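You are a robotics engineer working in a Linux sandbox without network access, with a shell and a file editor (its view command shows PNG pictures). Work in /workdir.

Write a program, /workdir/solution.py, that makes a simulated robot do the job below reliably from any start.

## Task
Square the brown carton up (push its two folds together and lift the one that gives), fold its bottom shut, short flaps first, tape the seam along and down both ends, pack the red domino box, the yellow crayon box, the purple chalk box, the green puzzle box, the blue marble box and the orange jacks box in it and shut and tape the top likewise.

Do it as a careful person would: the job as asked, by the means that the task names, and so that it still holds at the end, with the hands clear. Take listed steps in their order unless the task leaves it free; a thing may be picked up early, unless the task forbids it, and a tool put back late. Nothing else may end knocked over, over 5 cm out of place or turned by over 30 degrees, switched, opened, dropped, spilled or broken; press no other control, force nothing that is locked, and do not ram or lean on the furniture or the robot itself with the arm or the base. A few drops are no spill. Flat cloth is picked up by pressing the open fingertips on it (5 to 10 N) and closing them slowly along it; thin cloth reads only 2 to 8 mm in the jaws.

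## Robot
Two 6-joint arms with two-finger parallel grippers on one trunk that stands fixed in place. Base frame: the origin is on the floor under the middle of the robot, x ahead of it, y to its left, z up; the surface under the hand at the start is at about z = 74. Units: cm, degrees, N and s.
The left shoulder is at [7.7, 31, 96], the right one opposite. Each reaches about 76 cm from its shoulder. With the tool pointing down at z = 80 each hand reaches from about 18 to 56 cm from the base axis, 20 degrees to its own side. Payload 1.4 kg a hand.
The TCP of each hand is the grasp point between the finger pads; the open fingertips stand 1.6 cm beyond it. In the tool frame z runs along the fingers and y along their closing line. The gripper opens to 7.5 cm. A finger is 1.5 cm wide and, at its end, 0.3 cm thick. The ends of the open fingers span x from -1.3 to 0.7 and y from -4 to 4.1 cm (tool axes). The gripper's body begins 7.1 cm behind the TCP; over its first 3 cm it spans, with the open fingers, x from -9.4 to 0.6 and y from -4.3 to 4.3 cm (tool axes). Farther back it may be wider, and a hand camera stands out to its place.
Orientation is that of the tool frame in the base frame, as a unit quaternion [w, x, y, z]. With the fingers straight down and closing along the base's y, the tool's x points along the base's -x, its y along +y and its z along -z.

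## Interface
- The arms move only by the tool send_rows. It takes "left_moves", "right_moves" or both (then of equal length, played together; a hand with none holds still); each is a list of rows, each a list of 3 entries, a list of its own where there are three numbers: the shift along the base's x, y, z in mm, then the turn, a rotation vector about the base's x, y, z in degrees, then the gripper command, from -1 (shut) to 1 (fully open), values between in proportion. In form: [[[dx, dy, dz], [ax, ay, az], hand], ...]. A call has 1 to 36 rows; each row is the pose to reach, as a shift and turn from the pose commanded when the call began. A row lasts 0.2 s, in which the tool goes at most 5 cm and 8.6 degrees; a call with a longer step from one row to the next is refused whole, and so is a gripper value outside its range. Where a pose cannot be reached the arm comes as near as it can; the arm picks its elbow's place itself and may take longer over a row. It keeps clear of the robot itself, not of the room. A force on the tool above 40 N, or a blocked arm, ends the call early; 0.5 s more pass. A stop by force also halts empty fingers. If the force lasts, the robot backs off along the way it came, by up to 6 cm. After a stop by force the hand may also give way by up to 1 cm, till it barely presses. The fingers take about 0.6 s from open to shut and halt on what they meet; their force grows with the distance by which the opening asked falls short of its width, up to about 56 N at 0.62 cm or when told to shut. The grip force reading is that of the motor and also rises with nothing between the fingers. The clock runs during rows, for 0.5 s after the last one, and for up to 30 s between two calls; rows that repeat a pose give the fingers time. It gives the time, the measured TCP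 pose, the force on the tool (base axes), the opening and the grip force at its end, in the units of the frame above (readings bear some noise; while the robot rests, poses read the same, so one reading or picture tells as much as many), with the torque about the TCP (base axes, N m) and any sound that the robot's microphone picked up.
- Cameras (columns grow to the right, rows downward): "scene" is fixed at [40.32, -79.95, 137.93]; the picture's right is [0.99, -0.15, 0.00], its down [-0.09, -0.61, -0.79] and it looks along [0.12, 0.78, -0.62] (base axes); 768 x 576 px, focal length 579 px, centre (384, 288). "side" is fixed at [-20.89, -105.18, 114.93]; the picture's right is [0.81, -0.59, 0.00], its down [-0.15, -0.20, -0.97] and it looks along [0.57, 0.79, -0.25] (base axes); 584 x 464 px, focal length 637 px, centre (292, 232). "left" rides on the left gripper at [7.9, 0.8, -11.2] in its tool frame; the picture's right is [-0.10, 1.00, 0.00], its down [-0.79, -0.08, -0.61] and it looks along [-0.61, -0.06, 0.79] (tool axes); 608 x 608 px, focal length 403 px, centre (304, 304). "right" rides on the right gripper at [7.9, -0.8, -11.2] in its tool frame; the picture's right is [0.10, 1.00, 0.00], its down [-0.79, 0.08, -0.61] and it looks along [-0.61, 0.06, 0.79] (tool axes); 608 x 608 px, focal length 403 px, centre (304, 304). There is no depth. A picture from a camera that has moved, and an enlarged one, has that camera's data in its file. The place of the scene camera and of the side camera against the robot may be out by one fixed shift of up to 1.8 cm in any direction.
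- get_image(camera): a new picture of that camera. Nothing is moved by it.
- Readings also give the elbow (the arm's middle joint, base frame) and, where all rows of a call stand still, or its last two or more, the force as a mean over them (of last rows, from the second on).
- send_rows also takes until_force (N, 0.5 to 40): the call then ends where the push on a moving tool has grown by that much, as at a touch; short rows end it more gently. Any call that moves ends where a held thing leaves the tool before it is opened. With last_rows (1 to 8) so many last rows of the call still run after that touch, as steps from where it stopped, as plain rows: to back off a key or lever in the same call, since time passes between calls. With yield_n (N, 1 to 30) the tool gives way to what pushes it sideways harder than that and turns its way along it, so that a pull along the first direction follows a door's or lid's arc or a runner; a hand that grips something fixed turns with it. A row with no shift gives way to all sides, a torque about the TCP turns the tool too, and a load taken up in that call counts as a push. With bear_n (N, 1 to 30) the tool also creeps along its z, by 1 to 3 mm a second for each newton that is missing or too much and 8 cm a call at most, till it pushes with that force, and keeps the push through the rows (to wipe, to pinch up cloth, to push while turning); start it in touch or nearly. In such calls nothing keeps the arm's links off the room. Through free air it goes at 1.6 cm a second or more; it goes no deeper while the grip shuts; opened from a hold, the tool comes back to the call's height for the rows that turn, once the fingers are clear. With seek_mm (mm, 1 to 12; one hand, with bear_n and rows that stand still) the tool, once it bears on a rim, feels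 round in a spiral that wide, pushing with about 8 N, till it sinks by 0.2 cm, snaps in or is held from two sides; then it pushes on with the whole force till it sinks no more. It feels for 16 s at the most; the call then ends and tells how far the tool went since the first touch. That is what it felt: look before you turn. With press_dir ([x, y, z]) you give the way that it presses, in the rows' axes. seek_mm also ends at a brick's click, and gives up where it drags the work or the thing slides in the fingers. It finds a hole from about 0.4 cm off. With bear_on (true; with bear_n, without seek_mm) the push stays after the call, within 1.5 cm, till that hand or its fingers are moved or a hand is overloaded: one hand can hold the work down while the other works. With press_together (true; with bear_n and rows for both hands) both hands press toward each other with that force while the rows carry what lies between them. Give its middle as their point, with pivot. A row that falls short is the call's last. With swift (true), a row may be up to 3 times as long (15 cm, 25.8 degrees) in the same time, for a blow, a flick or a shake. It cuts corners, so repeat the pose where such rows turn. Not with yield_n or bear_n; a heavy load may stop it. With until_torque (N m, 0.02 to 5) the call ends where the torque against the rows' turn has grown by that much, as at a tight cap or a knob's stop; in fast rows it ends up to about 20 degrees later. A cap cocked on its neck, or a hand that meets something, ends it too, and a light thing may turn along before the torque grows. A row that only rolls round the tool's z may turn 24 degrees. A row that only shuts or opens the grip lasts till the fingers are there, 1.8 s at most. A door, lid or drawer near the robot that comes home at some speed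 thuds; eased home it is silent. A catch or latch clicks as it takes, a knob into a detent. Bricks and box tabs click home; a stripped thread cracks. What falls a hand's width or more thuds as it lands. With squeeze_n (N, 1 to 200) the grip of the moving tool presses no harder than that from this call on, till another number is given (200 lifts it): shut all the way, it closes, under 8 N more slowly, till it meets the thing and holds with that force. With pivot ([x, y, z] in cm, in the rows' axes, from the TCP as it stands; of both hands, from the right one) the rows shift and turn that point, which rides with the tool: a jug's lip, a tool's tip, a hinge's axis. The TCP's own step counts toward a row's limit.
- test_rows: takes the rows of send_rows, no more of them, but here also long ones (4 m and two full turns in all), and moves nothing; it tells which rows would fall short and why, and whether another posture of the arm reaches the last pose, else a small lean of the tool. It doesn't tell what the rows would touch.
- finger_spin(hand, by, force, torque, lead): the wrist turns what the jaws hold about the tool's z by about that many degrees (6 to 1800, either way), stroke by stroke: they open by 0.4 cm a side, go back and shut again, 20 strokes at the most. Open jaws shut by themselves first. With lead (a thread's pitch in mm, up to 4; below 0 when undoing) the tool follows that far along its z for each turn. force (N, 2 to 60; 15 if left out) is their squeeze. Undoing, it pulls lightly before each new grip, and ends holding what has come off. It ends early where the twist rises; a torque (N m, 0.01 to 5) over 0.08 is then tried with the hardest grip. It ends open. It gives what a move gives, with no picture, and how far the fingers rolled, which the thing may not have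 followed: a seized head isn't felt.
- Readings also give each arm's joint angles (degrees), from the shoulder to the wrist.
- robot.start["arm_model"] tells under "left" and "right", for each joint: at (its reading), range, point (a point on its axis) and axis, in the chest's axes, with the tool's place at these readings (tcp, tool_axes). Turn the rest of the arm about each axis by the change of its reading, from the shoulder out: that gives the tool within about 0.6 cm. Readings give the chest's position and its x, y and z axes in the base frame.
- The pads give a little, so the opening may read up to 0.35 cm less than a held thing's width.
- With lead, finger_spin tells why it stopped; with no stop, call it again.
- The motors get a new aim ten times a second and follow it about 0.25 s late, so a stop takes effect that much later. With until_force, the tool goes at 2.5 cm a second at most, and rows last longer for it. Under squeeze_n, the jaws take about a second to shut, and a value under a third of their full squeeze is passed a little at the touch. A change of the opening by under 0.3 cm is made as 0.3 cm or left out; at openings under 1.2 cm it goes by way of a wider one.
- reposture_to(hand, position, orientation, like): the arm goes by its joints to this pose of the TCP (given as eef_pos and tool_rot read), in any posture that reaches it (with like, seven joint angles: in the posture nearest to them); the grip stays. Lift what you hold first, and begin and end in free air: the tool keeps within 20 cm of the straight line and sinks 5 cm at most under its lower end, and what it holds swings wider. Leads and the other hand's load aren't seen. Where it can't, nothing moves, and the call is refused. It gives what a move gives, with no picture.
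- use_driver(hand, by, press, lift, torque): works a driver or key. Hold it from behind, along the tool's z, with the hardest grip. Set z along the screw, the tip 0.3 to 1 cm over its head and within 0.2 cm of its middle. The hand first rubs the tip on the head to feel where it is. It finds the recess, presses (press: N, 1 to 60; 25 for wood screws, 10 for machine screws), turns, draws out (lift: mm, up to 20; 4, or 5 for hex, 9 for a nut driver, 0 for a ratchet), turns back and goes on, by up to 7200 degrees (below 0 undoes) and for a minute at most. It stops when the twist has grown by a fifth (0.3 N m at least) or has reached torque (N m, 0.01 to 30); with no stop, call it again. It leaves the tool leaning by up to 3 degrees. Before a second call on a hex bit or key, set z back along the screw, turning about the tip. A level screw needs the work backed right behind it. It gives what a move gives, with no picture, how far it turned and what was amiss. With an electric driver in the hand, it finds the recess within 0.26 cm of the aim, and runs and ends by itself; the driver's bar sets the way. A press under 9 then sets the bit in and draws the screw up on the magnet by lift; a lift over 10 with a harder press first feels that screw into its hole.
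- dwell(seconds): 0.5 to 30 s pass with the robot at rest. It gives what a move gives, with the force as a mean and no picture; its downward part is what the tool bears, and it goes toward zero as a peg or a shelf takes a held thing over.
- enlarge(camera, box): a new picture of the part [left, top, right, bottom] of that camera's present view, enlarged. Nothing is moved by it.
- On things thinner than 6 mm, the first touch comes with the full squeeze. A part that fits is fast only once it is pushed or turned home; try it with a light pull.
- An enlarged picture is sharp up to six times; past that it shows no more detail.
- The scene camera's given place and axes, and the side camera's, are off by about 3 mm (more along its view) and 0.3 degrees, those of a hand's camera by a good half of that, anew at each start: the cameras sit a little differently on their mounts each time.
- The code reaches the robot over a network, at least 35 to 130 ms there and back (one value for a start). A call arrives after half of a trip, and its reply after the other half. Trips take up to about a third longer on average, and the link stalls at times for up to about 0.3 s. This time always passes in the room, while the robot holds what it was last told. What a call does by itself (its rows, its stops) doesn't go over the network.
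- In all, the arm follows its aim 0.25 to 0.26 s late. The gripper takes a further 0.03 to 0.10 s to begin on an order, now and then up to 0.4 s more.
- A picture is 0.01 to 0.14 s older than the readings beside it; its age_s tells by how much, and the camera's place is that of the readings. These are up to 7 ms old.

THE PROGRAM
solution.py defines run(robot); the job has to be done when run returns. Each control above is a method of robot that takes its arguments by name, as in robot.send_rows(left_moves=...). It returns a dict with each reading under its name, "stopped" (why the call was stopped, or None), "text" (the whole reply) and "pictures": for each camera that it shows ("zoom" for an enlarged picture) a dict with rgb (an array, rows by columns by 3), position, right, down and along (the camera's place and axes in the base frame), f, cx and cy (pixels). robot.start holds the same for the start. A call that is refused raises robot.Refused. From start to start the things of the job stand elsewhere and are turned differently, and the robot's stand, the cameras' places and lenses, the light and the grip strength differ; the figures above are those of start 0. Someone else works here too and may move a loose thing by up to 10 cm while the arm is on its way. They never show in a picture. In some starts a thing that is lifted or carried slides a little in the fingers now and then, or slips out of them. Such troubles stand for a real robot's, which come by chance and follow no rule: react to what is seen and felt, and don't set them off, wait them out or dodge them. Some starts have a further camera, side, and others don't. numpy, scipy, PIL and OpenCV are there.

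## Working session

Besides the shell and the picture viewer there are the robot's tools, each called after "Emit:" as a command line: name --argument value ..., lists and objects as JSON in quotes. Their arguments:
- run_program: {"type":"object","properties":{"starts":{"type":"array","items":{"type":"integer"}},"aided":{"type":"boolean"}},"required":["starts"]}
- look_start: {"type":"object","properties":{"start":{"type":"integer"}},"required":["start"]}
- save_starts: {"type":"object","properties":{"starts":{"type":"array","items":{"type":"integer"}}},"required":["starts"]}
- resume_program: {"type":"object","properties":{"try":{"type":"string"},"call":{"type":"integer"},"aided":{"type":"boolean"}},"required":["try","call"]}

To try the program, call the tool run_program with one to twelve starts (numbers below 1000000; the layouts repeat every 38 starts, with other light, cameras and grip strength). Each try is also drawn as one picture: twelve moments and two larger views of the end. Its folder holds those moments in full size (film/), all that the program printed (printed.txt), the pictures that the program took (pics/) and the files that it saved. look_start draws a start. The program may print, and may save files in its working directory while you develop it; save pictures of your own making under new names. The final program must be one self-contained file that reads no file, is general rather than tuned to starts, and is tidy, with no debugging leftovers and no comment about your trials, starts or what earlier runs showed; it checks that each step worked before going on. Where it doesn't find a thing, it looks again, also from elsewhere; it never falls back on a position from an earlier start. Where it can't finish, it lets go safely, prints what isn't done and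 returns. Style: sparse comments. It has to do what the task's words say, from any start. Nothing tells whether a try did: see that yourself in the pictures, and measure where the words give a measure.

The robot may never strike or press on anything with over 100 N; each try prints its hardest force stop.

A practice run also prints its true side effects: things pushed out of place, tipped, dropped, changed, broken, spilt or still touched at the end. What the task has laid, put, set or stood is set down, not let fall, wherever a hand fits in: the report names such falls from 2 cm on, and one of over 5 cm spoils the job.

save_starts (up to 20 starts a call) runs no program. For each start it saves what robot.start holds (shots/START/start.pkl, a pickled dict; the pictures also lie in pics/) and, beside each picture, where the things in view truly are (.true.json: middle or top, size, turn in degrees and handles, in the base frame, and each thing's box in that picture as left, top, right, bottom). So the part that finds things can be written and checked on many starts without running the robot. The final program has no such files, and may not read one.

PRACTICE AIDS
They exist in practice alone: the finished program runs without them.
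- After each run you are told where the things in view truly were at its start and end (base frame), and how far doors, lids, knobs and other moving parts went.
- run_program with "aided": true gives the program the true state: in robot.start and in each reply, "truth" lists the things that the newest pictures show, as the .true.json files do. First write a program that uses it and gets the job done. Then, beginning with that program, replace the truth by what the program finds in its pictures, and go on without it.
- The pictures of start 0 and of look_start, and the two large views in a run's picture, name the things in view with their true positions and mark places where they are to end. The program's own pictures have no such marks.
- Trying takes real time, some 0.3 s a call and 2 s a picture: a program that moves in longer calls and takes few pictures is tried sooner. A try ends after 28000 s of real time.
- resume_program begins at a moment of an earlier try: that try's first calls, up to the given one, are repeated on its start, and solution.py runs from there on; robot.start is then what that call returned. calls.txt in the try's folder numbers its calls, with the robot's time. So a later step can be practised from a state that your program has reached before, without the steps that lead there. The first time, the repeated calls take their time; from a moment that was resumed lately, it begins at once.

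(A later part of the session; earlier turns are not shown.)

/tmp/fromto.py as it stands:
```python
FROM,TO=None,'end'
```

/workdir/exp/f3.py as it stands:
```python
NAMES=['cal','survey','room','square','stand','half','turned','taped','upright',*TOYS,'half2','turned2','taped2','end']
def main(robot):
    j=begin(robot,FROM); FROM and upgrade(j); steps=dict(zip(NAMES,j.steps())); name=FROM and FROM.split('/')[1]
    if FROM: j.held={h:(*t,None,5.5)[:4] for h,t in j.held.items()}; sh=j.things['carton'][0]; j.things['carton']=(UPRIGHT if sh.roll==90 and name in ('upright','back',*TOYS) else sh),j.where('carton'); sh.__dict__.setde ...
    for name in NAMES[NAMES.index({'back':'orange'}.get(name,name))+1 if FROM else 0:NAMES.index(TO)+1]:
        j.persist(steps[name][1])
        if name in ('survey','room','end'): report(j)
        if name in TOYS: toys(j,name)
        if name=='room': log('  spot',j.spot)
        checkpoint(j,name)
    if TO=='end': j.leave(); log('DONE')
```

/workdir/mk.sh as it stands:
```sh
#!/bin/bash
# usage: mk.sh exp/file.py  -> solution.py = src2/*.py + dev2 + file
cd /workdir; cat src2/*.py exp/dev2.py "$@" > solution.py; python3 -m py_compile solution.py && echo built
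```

```bash
cd /workdir; ls; ls -la runs | tail -20; ls -la runs/100_start10 runs/100_start13; wc -l src2/*.py; cat go.sh; df -h /workdir | tail -1; free -m
```

```text
__pycache__
dev
dry.sh
exp
go.sh
l.sh
mk.sh
o.sh
pics
runs
s.sh
shots
solution.py
src
src2
start0
t.sh
v.sh
drwxr-xr-x   2 agent agent 20480 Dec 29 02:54 096_start3
drwxr-xr-x   2 agent agent 36864 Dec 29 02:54 096_start4
drwxr-xr-x   2 agent agent  4096 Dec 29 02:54 096_start5
drwxr-xr-x   2 agent agent 16384 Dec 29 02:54 096_start6
drwxr-xr-x   2 agent agent 32768 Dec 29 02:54 096_start7
drwxr-xr-x   2 agent agent 32768 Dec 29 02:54 096_start8
drwxr-xr-x   2 agent agent 32768 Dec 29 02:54 096_start9
drwxr-xr-x   2 agent agent 12288 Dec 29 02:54 097_start5
drwxr-xr-x   2 agent agent  4096 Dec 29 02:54 098_start7
drwxr-xr-x   2 agent agent  4096 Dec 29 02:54 099_start7
drwxr-xr-x   2 agent agent  4096 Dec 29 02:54 100_start10
drwxr-xr-x   2 agent agent 20480 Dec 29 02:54 100_start11
drwxr-xr-x   2 agent agent  4096 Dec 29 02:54 100_start12
drwxr-xr-x   2 agent agent  4096 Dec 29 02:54 100_start13
drwxr-xr-x   2 agent agent 20480 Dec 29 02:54 100_start14
drwxr-xr-x   2 agent agent 20480 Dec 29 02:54 100_start15
drwxr-xr-x   2 agent agent  4096 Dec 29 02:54 100_start16
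drwxr-xr-x   2 agent agent 20480 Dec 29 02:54 100_start17
drwxr-xr-x   2 agent agent 16384 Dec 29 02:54 100_start18
drwxr-xr-x   2 agent agent 24576 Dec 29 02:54 100_start19
runs/100_start10:
total 8
drwxr-xr-x   2 agent agent 4096 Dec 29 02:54 .
drwxr-xr-x 146 agent agent 4096 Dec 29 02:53 ..

runs/100_start13:
total 8
drwxr-xr-x   2 agent agent 4096 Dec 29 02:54 .
drwxr-xr-x 146 agent agent 4096 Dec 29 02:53 ..
   208 src2/a_kin.py
   294 src2/b_see.py
    68 src2/c_things.py
   404 src2/d_bot.py
    76 src2/e_cal.py
   159 src2/f_look.py
   382 src2/g_hand.py
   227 src2/h_gun.py
   625 src2/i_job.py
  2443 total
#!/bin/bash
# usage: go.sh FROM|- TO [file]
cd /workdir; f=$([ "$1" = - ] && echo None || echo "'$1'"); echo "FROM,TO=$f,'$2'" > /tmp/fromto.py; ./mk.sh ${3:-exp/f3.py} /tmp/fromto.py
[ "$1" != - ] && grep "CHECKPOINT ${1#*/} " runs/${1%/*}/log.txt
/dev/vda        252G  4.0G   78G   5% /
               total        used        free      shared  buff/cache   available
Mem:            3984         351        3397          13         469        3632
Swap:              0           0           0
```

```bash
cd /workdir; cat src2/a_kin.py src2/b_see.py src2/c_things.py
```

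```text
import re
from contextlib import suppress
from functools import lru_cache
from itertools import product

import cv2
import numpy as np
from scipy import ndimage
from scipy.optimize import least_squares
from scipy.spatial.transform import Rotation

# ---------------------------------------------------------------- geometry

X, Y, Z = np.eye(3)
TABLE = 74.0
HANDS = ("left", "right")
OTHER = {"left": "right", "right": "left"}
DOWN = np.diag([-1.0, 1.0, -1.0])
Q_LOW = np.array([-148.0, -88, 2, -88, 2, -118])
Q_HIGH = np.array([173.0, 118, 175, 88, 178, 118])
UPPER, FORE, FORE_BEND, WRIST = 26.4, 25.224, 13.76, 7.4
TCP_FROM_WRIST = np.array([4.4, 0, 16.63])
STIFFNESS = np.array([80.0, 80, 80, 10, 10, 10])  # N m/rad
STICTION = np.array([0.3, 1.2, 0.7, 0.9, 1.1, 1.0])  # degrees
FINGERTIP = np.array([0, 0, 1.6])


class Failure(Exception):
    pass


class Moved(Failure):
    pass


def expect(condition, complaint):
    if not condition:
        raise Failure(complaint)


def vec(*a):
    return np.array(a, float)


def unit(v):
    return np.asarray(v, float) / (np.linalg.norm(v) + 1e-12)


def sind(a):
    return np.sin(np.radians(a))


def cosd(a):
    return np.cos(np.radians(a))


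def atand(y, x):
    return np.degrees(np.arctan2(y, x))


def wrap(a, period=360.0):
    return (a + period / 2) % period - period / 2


def rot(axis, deg):
    return cv2.Rodrigues(unit(axis) * np.radians(deg))[0]


def from_rotvec(deg):
    return cv2.Rodrigues(np.radians(np.asarray(deg, float)))[0]


def to_rotvec(R):
    return np.degrees(Rotation.from_matrix(R).as_rotvec())


def pose(p=(0, 0, 0), R=np.eye(3)):
    T = np.eye(4)
    T[:3, :3], T[:3, 3] = R, p
    return T


def inv(T):
    return pose(-T[:3, :3].T @ T[:3, 3], T[:3, :3].T)


def apply(T, pts):
    return np.asarray(pts, float) @ T[:3, :3].T + T[:3, 3]


def shifted(T, d):
    return pose(T[:3, 3] + d, T[:3, :3])


def turned(T, R, about):
    return pose(about + R @ (T[:3, 3] - about), R @ T[:3, :3])


def blend(A, B, t):
    turn = to_rotvec(B[:3, :3] @ A[:3, :3].T)
    return pose(A[:3, 3] + t * (B[:3, 3] - A[:3, 3]), from_rotvec(turn * t) @ A[:3, :3])


def gap(A, B):
    return np.linalg.norm(A[:3, 3] - B[:3, 3]), np.linalg.norm(to_rotvec(B[:3, :3] @ A[:3, :3].T))


def aim(z, x):
    """Tool axes with the fingers along z and the camera's side as near to x as can be."""
    z = unit(z)
    y = unit(np.cross(z, x))
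    return np.column_stack([np.cross(y, z), y, z])


def placed(x, y, yaw, z=TABLE):
    return pose((x, y, z), rot(Z, yaw))


def yaw_of(T):
    return atand(T[1, 0], T[0, 0])


def nudged(T, x):
    """The pose after a shift (cm) and a turn (degrees) in its own axes."""
    return T @ pose(x[:3], from_rotvec(x[3:6]))


def leaning(toward, deg):
    """The direction that points down, tilted by deg toward a level direction."""
    return -Z * cosd(deg) + np.asarray(toward, float) * sind(deg)


def reaching(p, R, point=FINGERTIP):
    """The pose with the axes R that puts a point of the tool at p."""
    return pose(np.asarray(p, float) - R @ point, R)


class Linkage:
    """An arm's kinematics, with the errors of its joints' zeros and of its place."""

    def __init__(self, hand):
        self.side = 1.0 if hand == "left" else -1.0
        self.offset, self.shift = np.zeros(6), np.zeros(3)

    @property
    def base(self):
        return vec(6, 30 * self.side, 96) + self.shift

    def chain(self, q):
        """Shoulder, elbow, wrist pitch joint, wrist centre and the tool's pose."""
        s, q = self.side, q + self.offset
        yaw = rot(Z, -s * q[0])
        shoulder = self.base + 2 * yaw[:, 0]
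        elbow = shoulder + UPPER * yaw @ vec(sind(q[1]), 0, cosd(q[1]))
        a = q[1] + q[2] - FORE_BEND
        pitch = elbow + FORE * yaw @ vec(sind(a), 0, cosd(a))
        Rp = yaw @ rot(Y, q[1] + q[2] + q[3] - 180)
        wrist = pitch - WRIST * Rp[:, 2]
        R = Rp @ rot(X, s * (q[4] - 90)) @ rot(Z, s * q[5]) @ DOWN
        return shoulder, elbow, pitch, wrist, pose(wrist + R @ TCP_FROM_WRIST, R)

    def fk(self, q):
        return self.chain(q)[4]

    def ik(self, T):
        """Joint angles, and their margin in degrees to the nearest limit (negative: out of reach)."""
        s = self.side
        w = T[:3, 3] - T[:3, :3] @ TCP_FROM_WRIST - self.base
        yaw = atand(w[1], w[0])
        M = rot(Z, -yaw) @ T[:3, :3] @ DOWN
        roll = -np.degrees(np.arcsin(np.clip(M[1, 2], -1, 1)))
        pitch, spin = atand(M[0, 2], M[2, 2]), atand(M[1, 0], M[1, 1])
        r, h = np.hypot(w[0], w[1]) - 2 + WRIST * sind(pitch), w[2] + WRIST * cosd(pitch)
        d = np.hypot(r, h)
        bend = np.degrees(np.arccos(np.clip((d * d - UPPER ** 2 - FORE ** 2) / (2 * UPPER * FORE), -1, 1)))
        q2 = atand(r, h) - atand(FORE * sind(bend), UPPER + FORE * cosd(bend))
        q3 = bend + FORE_BEND
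        q = vec(-s * yaw, q2, q3, pitch + 180 - q2 - q3, 90 + s * roll, s * spin) - self.offset
        return q, min((q - Q_LOW).min(), (Q_HIGH - q).min(), 6 * (UPPER + FORE - 0.4 - d))

    def margin(self, *poses):
        return min(self.ik(T)[1] for T in poses)

    def give(self, q, force, point):
        """The degrees by which the joints give while they exert this force at a point of the tool."""
        s = self.side
        shoulder, elbow, pitch, wrist, T = self.chain(q)
        across = rot(Z, -s * q[0])[:, 1]
        axes = [-s * Z, across, across, across, s * np.cross(across, unit(pitch - wrist)), -s * T[:3, 2]]
        places = [self.base, shoulder, elbow, pitch, wrist, wrist]
        torque = np.einsum("ij,ij->i", axes, np.cross(apply(T, point) - places, force)) / 100
        return np.degrees(torque / STIFFNESS)

    def eased(self, T, point=FINGERTIP, margin=3.0):
        """The pose, spun and pitched about a point of the tool by as little as its reach asks for."""
        p, spin = apply(T, point), self.ik(T)[0][5]
        excess = np.clip(spin - np.clip(spin, Q_LOW[5] + margin + 1, Q_HIGH[5] - margin - 1), -14, 14)
        T = turned(T, rot(T[:3, 2], self.side * excess), p)
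        across = np.cross(Z, apply(T, -TCP_FROM_WRIST) - self.base)
        best = None
        for deg in sorted(np.arange(-30, 61.0), key=abs):
            U = turned(T, rot(across, -deg), p)
            m = self.margin(U)
            if m >= margin:
                return U
            if best is None or m > best[0] + 0.2:
                best = m, U
        return best[1]


# ---------------------------------------------------------------- models and pictures

# hue and its half range in degrees, least and most saturation
COLOURS = {"card": (37, 10, 0.25, 0.57), "table": (201, 14, 0.12, 0.38), "red": (1, 11, 0.38, 1.1),
           "yellow": (51, 9, 0.54, 1.1), "purple": (264, 24, 0.3, 1.1), "green": (133, 28, 0.3, 1.1),
           "blue": (217, 12, 0.45, 1.1), "orange": (24, 8, 0.47, 1.1), "tape": (33, 8, 0.52, 1.1),
           "white": (0, 999, -1, 0.13)}
SHADED_CARD = (53, 16, 0.14, 0.4, 0.48)
CELLS = np.stack(np.meshgrid(np.arange(10, 95, 0.5), np.arange(-95, 75, 0.5), [TABLE], indexing="ij"), -1)[:, :, 0]


class Prism:
    """An upright convex prism in the frame T."""

    def __init__(self, outline, low, high, colour, T=np.eye(4)):
        flat, n = np.asarray(outline, float), len(outline)
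        side = np.roll(flat, -1, 0) - flat
        normals = np.vstack([np.column_stack([side[:, 1], -side[:, 0], np.zeros(n)]), -Z, Z])
        self.normals = normals / np.linalg.norm(normals, axis=1, keepdims=True) @ T[:3, :3].T
        self.corners = apply(T, np.vstack([np.column_stack([flat, np.full(n, z)]) for z in (low, high)]))
        self.limits = (self.corners @ self.normals.T).max(0)
        self.colour = colour
        self.edges = [e for i in range(n) for e in
                      ((i, (i + 1) % n, i, n), (n + i, n + (i + 1) % n, i, n + 1), (i, n + i, i, (i - 1) % n))]

    def outside(self, pts):
        return (pts @ self.normals.T - self.limits).max(-1)

    def hides(self, pts, eye):
        room, rate = self.limits - 0.02 - pts @ self.normals.T, (eye - pts) @ self.normals.T
        t = room / np.where(np.abs(rate) < 1e-9, 1e-9, rate)
        return np.where(rate < 0, t, 0).max(1, initial=0) < np.where(rate >= 0, t, 1).min(1, initial=1)


def block(xs, ys, zs, colour, T=np.eye(4)):
    (a, b), (c, d) = sorted(xs), sorted(ys)
    return Prism([(a, c), (b, c), (b, d), (a, d)], *sorted(zs), colour, T)


def disc(centre, radius, zs, colour, T):
    return Prism([(centre[0] + radius * cosd(a), centre[1] + radius * sind(a)) for a in range(0, 360, 15)],
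                 *zs, colour, T)


class Shape:
    """A thing made of prisms, with points strewn along its edges."""

    def __init__(self, parts, spacing):
        self.parts, rows, colours = parts, [], []
        for part in parts:
            for i, j, f, g in part.edges:
                a, b = part.corners[i], part.corners[j]
                n = int(np.linalg.norm(b - a) / spacing + 0.5)
                rows += [(a + (b - a) * (k + 0.5) / n, unit(b - a), part.normals[f], part.normals[g])
                         for k in range(n)]
                colours += [part.colour] * n
        rows = np.array(rows)
        p, n1, n2 = rows[:, 0], rows[:, 2], rows[:, 3]
        buried = [np.min([part.outside(p + 0.07 * d) for part in parts], 0) < 0 for d in (n1 - n2, n2 - n1)]
        keep = ~(buried[0] | buried[1])
        self.rows, self.colours = rows[keep], np.array(colours)[keep]
        self.corners = np.vstack([part.corners for part in parts])

    def hides(self, pts, eye):
        return np.any([part.hides(pts, eye) for part in self.parts], 0)

    def seen_from(self, eye):
        """The edge points in sight, the way across each edge, whether it is on the outline, and its colour."""
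        p, along, n1, n2 = self.rows.transpose(1, 0, 2)
        a, b = ((eye - p) * n1).sum(1) > 0, ((eye - p) * n2).sum(1) > 0
        across = np.cross(along, eye - p)
        across /= np.linalg.norm(across, axis=1, keepdims=True) + 1e-9
        across *= np.sign((across * (n1 + n2)).sum(1))[:, None]
        keep = np.where((n1 * n2).sum(1) > 0.9, a ^ b, a | b)
        keep[keep] = ~self.hides(p[keep], eye)
        p, along, across = p[keep], along[keep], across[keep]
        return p, along, across, ~self.hides(p + 0.12 * across, eye), self.colours[keep]

    def clearance(self, pts):
        return np.min([part.outside(pts) for part in self.parts], 0)


class View:
    """A picture, the pose of its camera, and which of its pixels show nothing of the robot."""

    def __init__(self, picture, T):
        self.T, self.f, self.centre = T, picture["f"], vec(picture["cx"], picture["cy"])
        self.rgb = cv2.GaussianBlur(np.asarray(picture["rgb"], np.float32) / 255, (0, 0), 0.7)
        self.free = np.ones(self.rgb.shape[:2], np.float32)

    def cast(self):
        """The gains that give the table its own colour."""
        pixels = self.project(CELLS[30:120:3, 70:250:3])
        rgb = self.sample(self.rgb, pixels)[self.sample(self.free, pixels) > 0.99] + 0.01
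        tint = np.log(rgb / rgb[:, 1:2])[(rgb[:, 2] > rgb[:, 0]) & (rgb[:, 1] > np.maximum(rgb[:, 0], 0.25))]
        if len(tint) < 100:
            return None
        middle = np.median(tint, 0)
        for radius in (0.15, 0.08, 0.05):
            off = np.linalg.norm(tint - middle, axis=1)
            middle = tint[off <= max(radius, np.percentile(off, 20))].mean(0)
        return np.exp(vec(-0.2, 0, 0.08) - middle)

    def develop(self, gains):
        self.rgb = np.clip(self.rgb * np.asarray(gains, np.float32), 0, 1)
        self.lab, self.hsv = (cv2.cvtColor(self.rgb, code) for code in (cv2.COLOR_RGB2Lab, cv2.COLOR_RGB2HSV))
        self.maps = {}

    def shrink(self):
        """Forgets all of the picture but where it shows the table."""
        self.maps = {"table": self.likeness("table")}
        self.rgb = self.lab = self.hsv = None

    def project(self, pts, T=None):
        d = apply(inv(self.T if T is None else T), pts)
        return self.centre + self.f * d[..., :2] / np.maximum(d[..., 2:], 0.5)

    def on_level(self, pixels, z):
        d = (np.asarray(pixels, float) - self.centre) / self.f
        d = np.concatenate([d, np.ones(d.shape[:-1] + (1,))], -1) @ self.T[:3, :3].T
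        return self.T[:3, 3] + d * (z - self.T[2, 3]) / np.minimum(d[..., 2:], -1e-3)

    def cover(self, pts, radius):
        """Marks what a convex body hides: the hull of balls about these points."""
        pts = pts[apply(inv(self.T), pts)[:, 2] > 1.0]
        if len(pts):
            ring = radius * np.array([(cosd(a), sind(a), 0) for a in range(0, 360, 45)]) @ self.T[:3, :3].T
            pixels = self.project(pts[:, None] + ring).reshape(-1, 2)
            cv2.fillConvexPoly(self.free, cv2.convexHull(np.clip(pixels, -2e4, 2e4).astype(np.int32)), 0)

    def likeness(self, colour):
        if colour not in self.maps:
            h, s, v = cv2.split(self.hsv)

            def within(hue, spread, low, high, brightest=2.0):
                return np.minimum.reduce([(spread - np.abs(wrap(h - hue))) / 5, (s - low) / 0.08, (high - s) / 0.08,
                                          (v - 0.08) / 0.06, (brightest - v) / 0.08])

            like = (0.22 - v) / 0.08 if colour == "black" else within(*COLOURS[colour])
            if colour == "card":
                like = np.maximum(like, within(*SHADED_CARD))
            self.maps[colour] = np.clip(like + 0.5, 0, 1).astype(np.float32)
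        return self.maps[colour]

    def sample(self, image, pixels):
        uv = np.clip(pixels - 0.5, -9, 9999).astype(np.float32).reshape(-1, pixels.shape[-2], 2)
        out = np.concatenate([cv2.remap(image, part, None, cv2.INTER_LINEAR)
                              for part in np.array_split(uv, len(uv) // 30000 + 1)])
        return out.reshape(pixels.shape[:-1] + image.shape[2:])

    def agreement(self, shape, T, shifts, blur):
        """For each shift of the shape: how well its edges, taken that coarsely, match, and what share shows."""
        p, _, across, outline, colours = shape.seen_from(apply(inv(T), self.T[:3, 3]))
        inner, outer = (self.project(apply(T, p + s * blur * across) + shifts[:, None]) for s in (-1, 1))
        free = self.sample(self.free, inner) * self.sample(self.free, outer)
        step = ((self.sample(self.lab, inner) - self.sample(self.lab, outer)) ** 2).sum(-1)
        score = 0.6 * (step / (step + 50) - 0.5)
        for colour in set(colours[outline]):
            k, like = outline & (colours == colour), self.likeness(colour)
            within = self.sample(like, inner[:, k])
            score[:, k] += within * (1 - self.sample(like, outer[:, k])) + 0.5 * within - 0.6
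        return (score * free).sum(1) / len(p), free.mean(1)

    def edges(self, shape, T, reach):
        """Pairs the shape's edge points with the picture's edges, up to reach (cm) away from them."""
        p, along, across, outline, colours = shape.seen_from(apply(inv(T), self.T[:3, 3]))
        at = self.project(apply(T, p))
        way = self.project(apply(T, p + 0.1 * along)) - at
        way /= np.linalg.norm(way, axis=1, keepdims=True) + 1e-9
        normal = way[:, ::-1] * (1, -1)
        normal *= np.sign(((self.project(apply(T, p + 0.1 * across)) - at) * normal).sum(1))[:, None]
        span = np.maximum(2.0, reach * self.f / np.linalg.norm(apply(T, p) - self.T[:3, 3], axis=1))[:, None]
        half = int(min(span.max(), 40)) + 2
        t = np.arange(-half, half + 1.0)
        line = at[:, None] + t[:, None] * normal[:, None]
        profile = sum(self.sample(self.lab, line + k * way[:, None]) for k in (-2, 0, 2)) / 3
        slope = np.linalg.norm(np.gradient(profile, axis=1), axis=2)
        peak = (slope > np.roll(slope, 1, 1)) & (slope >= np.roll(slope, -1, 1)) & (np.abs(t) <= span)
        merit = np.where(peak, slope / (slope + 3) * np.exp(-1.5 * (t / span) ** 2), 0)
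        for colour in set(colours[outline]):
            k = outline & (colours == colour)
            own = self.sample(self.likeness(colour), line[k]) * profile[k, :, 0]
            merit[k] *= np.where(np.roll(own, 2, 1) > np.roll(own, -2, 1) + 1, 1, 0.25)
        i, k = np.arange(len(p)), np.clip(merit.argmax(1), 1, 2 * half - 1)
        a, b, c = slope[i, k - 1], slope[i, k], slope[i, k + 1]
        found = at + (t[k] + np.clip((a - c) / (2 * (a - 2 * b + c) - 1e-9), -0.5, 0.5))[:, None] * normal
        clear = (self.sample(self.free, at) > 0.99) & (self.sample(self.free, found) > 0.99)
        good = clear & (merit[i, k] > 0) & (b > 1.0)
        return p[good], found[good], normal[good], int(clear.sum())


def robust_fit(residuals, x, scale, prior=None):
    """Gauss-Newton steps that give little heed to far outliers."""
    for _ in range(4):
        r = residuals(x)
        J = np.column_stack([(residuals(x + d) - r) / 1e-3 for d in 1e-3 * np.eye(len(x))])
        w = 1 / (1 + (r / scale) ** 2) ** 2
        H, g = J.T @ (J * w[:, None]) + 1e-3 * np.eye(len(x)), J.T @ (w * r)
        if prior is not None:
            H, g = H + np.diag(prior ** -2.0), g + x * prior ** -2.0
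        x = x - np.linalg.solve(H, g)
    return x, H


def slid(T, x):
    """The pose after a slide over the table: along x, along y, and a turn about its own origin."""
    return pose(T[:3, 3] + (x[0], x[1], 0), rot(Z, x[2]) @ T[:3, :3])


class Sighting:
    """A pose of a shape, with the number of its edge points in sight, the share that fits and its doubt in cm."""

    def __init__(self, views, shape, T, reaches=(0.8, 0.5, 0.3, 0.2), move=slid, doubt=(3.0, 3.0, 30.0)):
        x = np.zeros(len(doubt))
        for reach in reaches:
            pairs = [(v, *v.edges(shape, move(T, x), reach)) for v in views]
            scales = [np.linalg.norm(v.T[:3, 3] - T[:3, 3]) / v.f for v in views]

            def misses(x):
                U = move(T, x)
                return np.concatenate([((v.project(apply(U, p)) - at) * n).sum(1) * scale
                                       for (v, p, at, n, _), scale in zip(pairs, scales)])

            x, H = robust_fit(misses, x, reach / 2, np.array(doubt) * 8)
        self.shape, self.T, self.count = shape, move(T, x), sum(pair[4] for pair in pairs)
        self.share = (np.abs(misses(x)) < 0.2).sum() / max(self.count, 1)
        self.doubt = 0.4 * np.sqrt(np.diag(np.linalg.inv(H))[:2].sum())
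        scores = np.array([v.agreement(shape, self.T, np.zeros((1, 3)), 0.35) for v in views])[..., 0]
        self.score = scores[:, 0].sum() / max(scores[:, 1].sum(), 0.3)
        self.merit, self.evidence = self.score + self.share, self.count * (self.share + self.score / 2 - 0.3)
        found = sum(len(v.edges(shape, self.T, 0.35)[0]) for v in views) / max(self.count, 1)
        self.fair = self.count >= 40 and self.doubt < 0.3 and found + self.score > 0.5
        self.sure = self.fair and self.share > 0.55 and self.score > 0.25


def locate(views, shape, guess, reach, turn):
    """Looks for the shape on the table, up to reach (cm) and turn (degrees) from the guess."""
    radius = np.linalg.norm(shape.corners[:, :2], axis=1).max()
    step, poses = float(np.clip(reach / 3, 0.5, min(2.0, radius / 4))), [guess]
    while True:
        pace = np.degrees(1.3 * step / radius)
        grid = step * np.arange(-int(reach / step + 0.5), int(reach / step + 0.5) + 1)
        shifts = np.array([(x, y, 0) for x in grid for y in grid])
        ranked = []
        for T in poses:
            for yaw in pace * np.arange(-int(turn / pace + 0.5), int(turn / pace + 0.5) + 1):
                U = slid(T, (0, 0, yaw))
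                score = sum(v.agreement(shape, U, shifts, 0.8 * step)[0] for v in views)
                ranked.append((score.max(), shifted(U, shifts[score.argmax()])))
        ranked.sort(key=lambda r: -r[0])
        poses = []
        for score, T in ranked:
            apart = all(gap(T, U)[0] > 1.5 * step or gap(T, U)[1] > 2.5 * pace for U in poses)
            if apart and len(poses) < 3 and score >= ranked[0][0] - 0.3 * abs(ranked[0][0]):
                poses.append(T)
        if step <= 0.7:
            return max((Sighting(views, shape, T) for T in poses), key=lambda s: s.merit)
        step, reach, turn = step / 2, step, pace


def from_above(view, colour, height=0.0):
    """For each cell of a level over the table: whether the view shows it, and how much it is of the colour."""
    pixels = view.project(CELLS + height * Z)
    free = view.sample(view.free, pixels)
    return free, free * view.sample(view.likeness(colour), pixels)


def spots(view, colour, height, size, count):
    """Where patches of a colour, about that many cm across, lie at a height over the table."""
    heat = ndimage.gaussian_filter(from_above(view, colour, height)[1], 0.7 * size)
    peaks = np.argwhere((heat == ndimage.maximum_filter(heat, int(2 * size))) & (heat > 0.15))
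    return [CELLS[i, j] for i, j in sorted(peaks, key=lambda p: -heat[p[0], p[1]])[:count]]


class Tabletop:
    """The outline of the table, from the views that show its colour."""

    def __init__(self, views):
        seen, blue = np.sum([from_above(v, "table") for v in views], 0)
        solid = ndimage.binary_opening((blue > 0.7 * seen) & (seen > 0.9), iterations=3)
        labels, count = ndimage.label(solid)
        sizes = np.bincount(labels.ravel())
        keep = solid & (sizes[labels] > 0.15 * sizes[1:].max(initial=0))
        keep &= keep.sum(1, keepdims=True) > 36
        if not keep.any():
            raise Failure("the table is not to be seen")
        self.outline = Prism(cv2.convexHull(CELLS[keep][:, :2].astype(np.float32))[:, 0], -1e3, 1e3, "table")
        self.bare = blue > 0.5 * seen

    def inset(self, pts):
        """How far inside the table's edge the outermost of the points lies."""
        return -self.outline.outside(np.asarray(pts, float)).max()


# ---------------------------------------------------------------- the things

LONG, WIDE, BOARD, FLAP, HINGE = 11.0, 7.5, 0.35, 7.62, 4.57


def panels(wall, bottom, top, frame):
    """The carton's boards. In the frame, at its middle, x runs along the long walls and y to its top."""
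    lean, parts = WIDE * vec(cosd(wall), 0, sind(wall)), []
    folds = [-LONG * X - lean, LONG * X - lean, LONG * X + lean, -LONG * X + lean]
    for i in range(4):
        a, b = folds[i], folds[(i + 1) % 4]
        half, hinge = np.linalg.norm(b - a) / 2, HINGE - BOARD * (i % 2)
        T = frame @ pose((a + b) / 2, np.column_stack([unit(b - a), Y, np.cross(unit(b - a), Y)]))
        parts.append(block((-half, half), (-hinge, hinge), (-BOARD, 0), "card", T))
        for end, angle in ((-1, bottom[i]), (1, top[i])):
            if angle is not None:
                F = T @ pose((0, end * hinge, -BOARD / 2), rot(X, end * angle))
                parts.append(block((0.25 - half, half - 0.25), (0, end * FLAP), (-BOARD / 2, BOARD / 2), "card", F))
    return parts


OPEN, SHUT = (0, 0, 0, 0), (90, 90, 90, 90)


@lru_cache(maxsize=None)
def carton(roll, wall=90, bottom=OPEN, top=OPEN):
    """The carton on the table, rolled about its length: 0 on a long wall, -90 bottom up, 90 upright."""
    frame = pose(R=rot(X, roll))
    low = min(part.corners[:, 2].min() for part in panels(wall, bottom, top, frame))
    shape = Shape(panels(wall, bottom, top, shifted(frame, -low * Z)), 1.0)
    shape.middle, shape.roll, shape.wall, shape.flaps, shape.limp = -low, roll, wall, (0, 0, 0), max(bottom) < 45
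    return shape


TOYS = {"red": (10, 4.8, 3.4), "yellow": (9.2, 5.2, 2.2), "purple": (8.5, 4.5, 2.6),
        "green": (7.5, 5.5, 3.6), "blue": (7, 5, 3.6), "orange": (6.2, 4.4, 3.0)}


@lru_cache(maxsize=None)
def toy(colour, size):
    shape = Shape([block((-size[0] / 2, size[0] / 2), (-size[1] / 2, size[1] / 2), (0, size[2]), colour)], 0.6)
    shape.size = size
    return shape


ROLLER, HANDLE = vec(10.9, -6.1, 3.2), vec(-8.6, -3.0, 2.3)


def gun_parts(T):
    return [disc((0, 0), 5.4, (0.8, 5.6), "tape", T), disc((0, 0), 3.65, (5.5, 5.65), "red", T),
            block((-18.8, -5.8), (-4.1, -1.9), (1.7, 4.1), "red", T), disc(ROLLER, 1.2, (0.8, 5.6), "black", T)]


@lru_cache(maxsize=None)
def tape_gun(roll=0, pitch=0):
    """The tape gun on the table, rolled about its handle; at 0 it lies on its plate."""
    frame = pose(R=rot(Y, -pitch) @ rot(X, roll))
    low = min(part.corners[:, 2].min() for part in gun_parts(frame) if len(part.corners) > 8) - 0.8 * (abs(roll) < 60) * cosd(roll)
    frame = shifted(frame, -apply(frame, 3.2 * Z) * (1, 1, 0) - low * Z)
    shape = Shape(gun_parts(frame), 0.7)
    shape.frame, shape.roll = frame, roll
    return shape


GUN, FALLEN_GUNS = tape_gun(), [tape_gun(-90, 22.4), tape_gun(-90, 31), tape_gun(90, 6), tape_gun(180)]
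SIGN = Shape([block((0, 0.4), (-21.1, 21.1), (0, 30.1), "white", pose(R=rot(Y, 30)))], 1.5)
```

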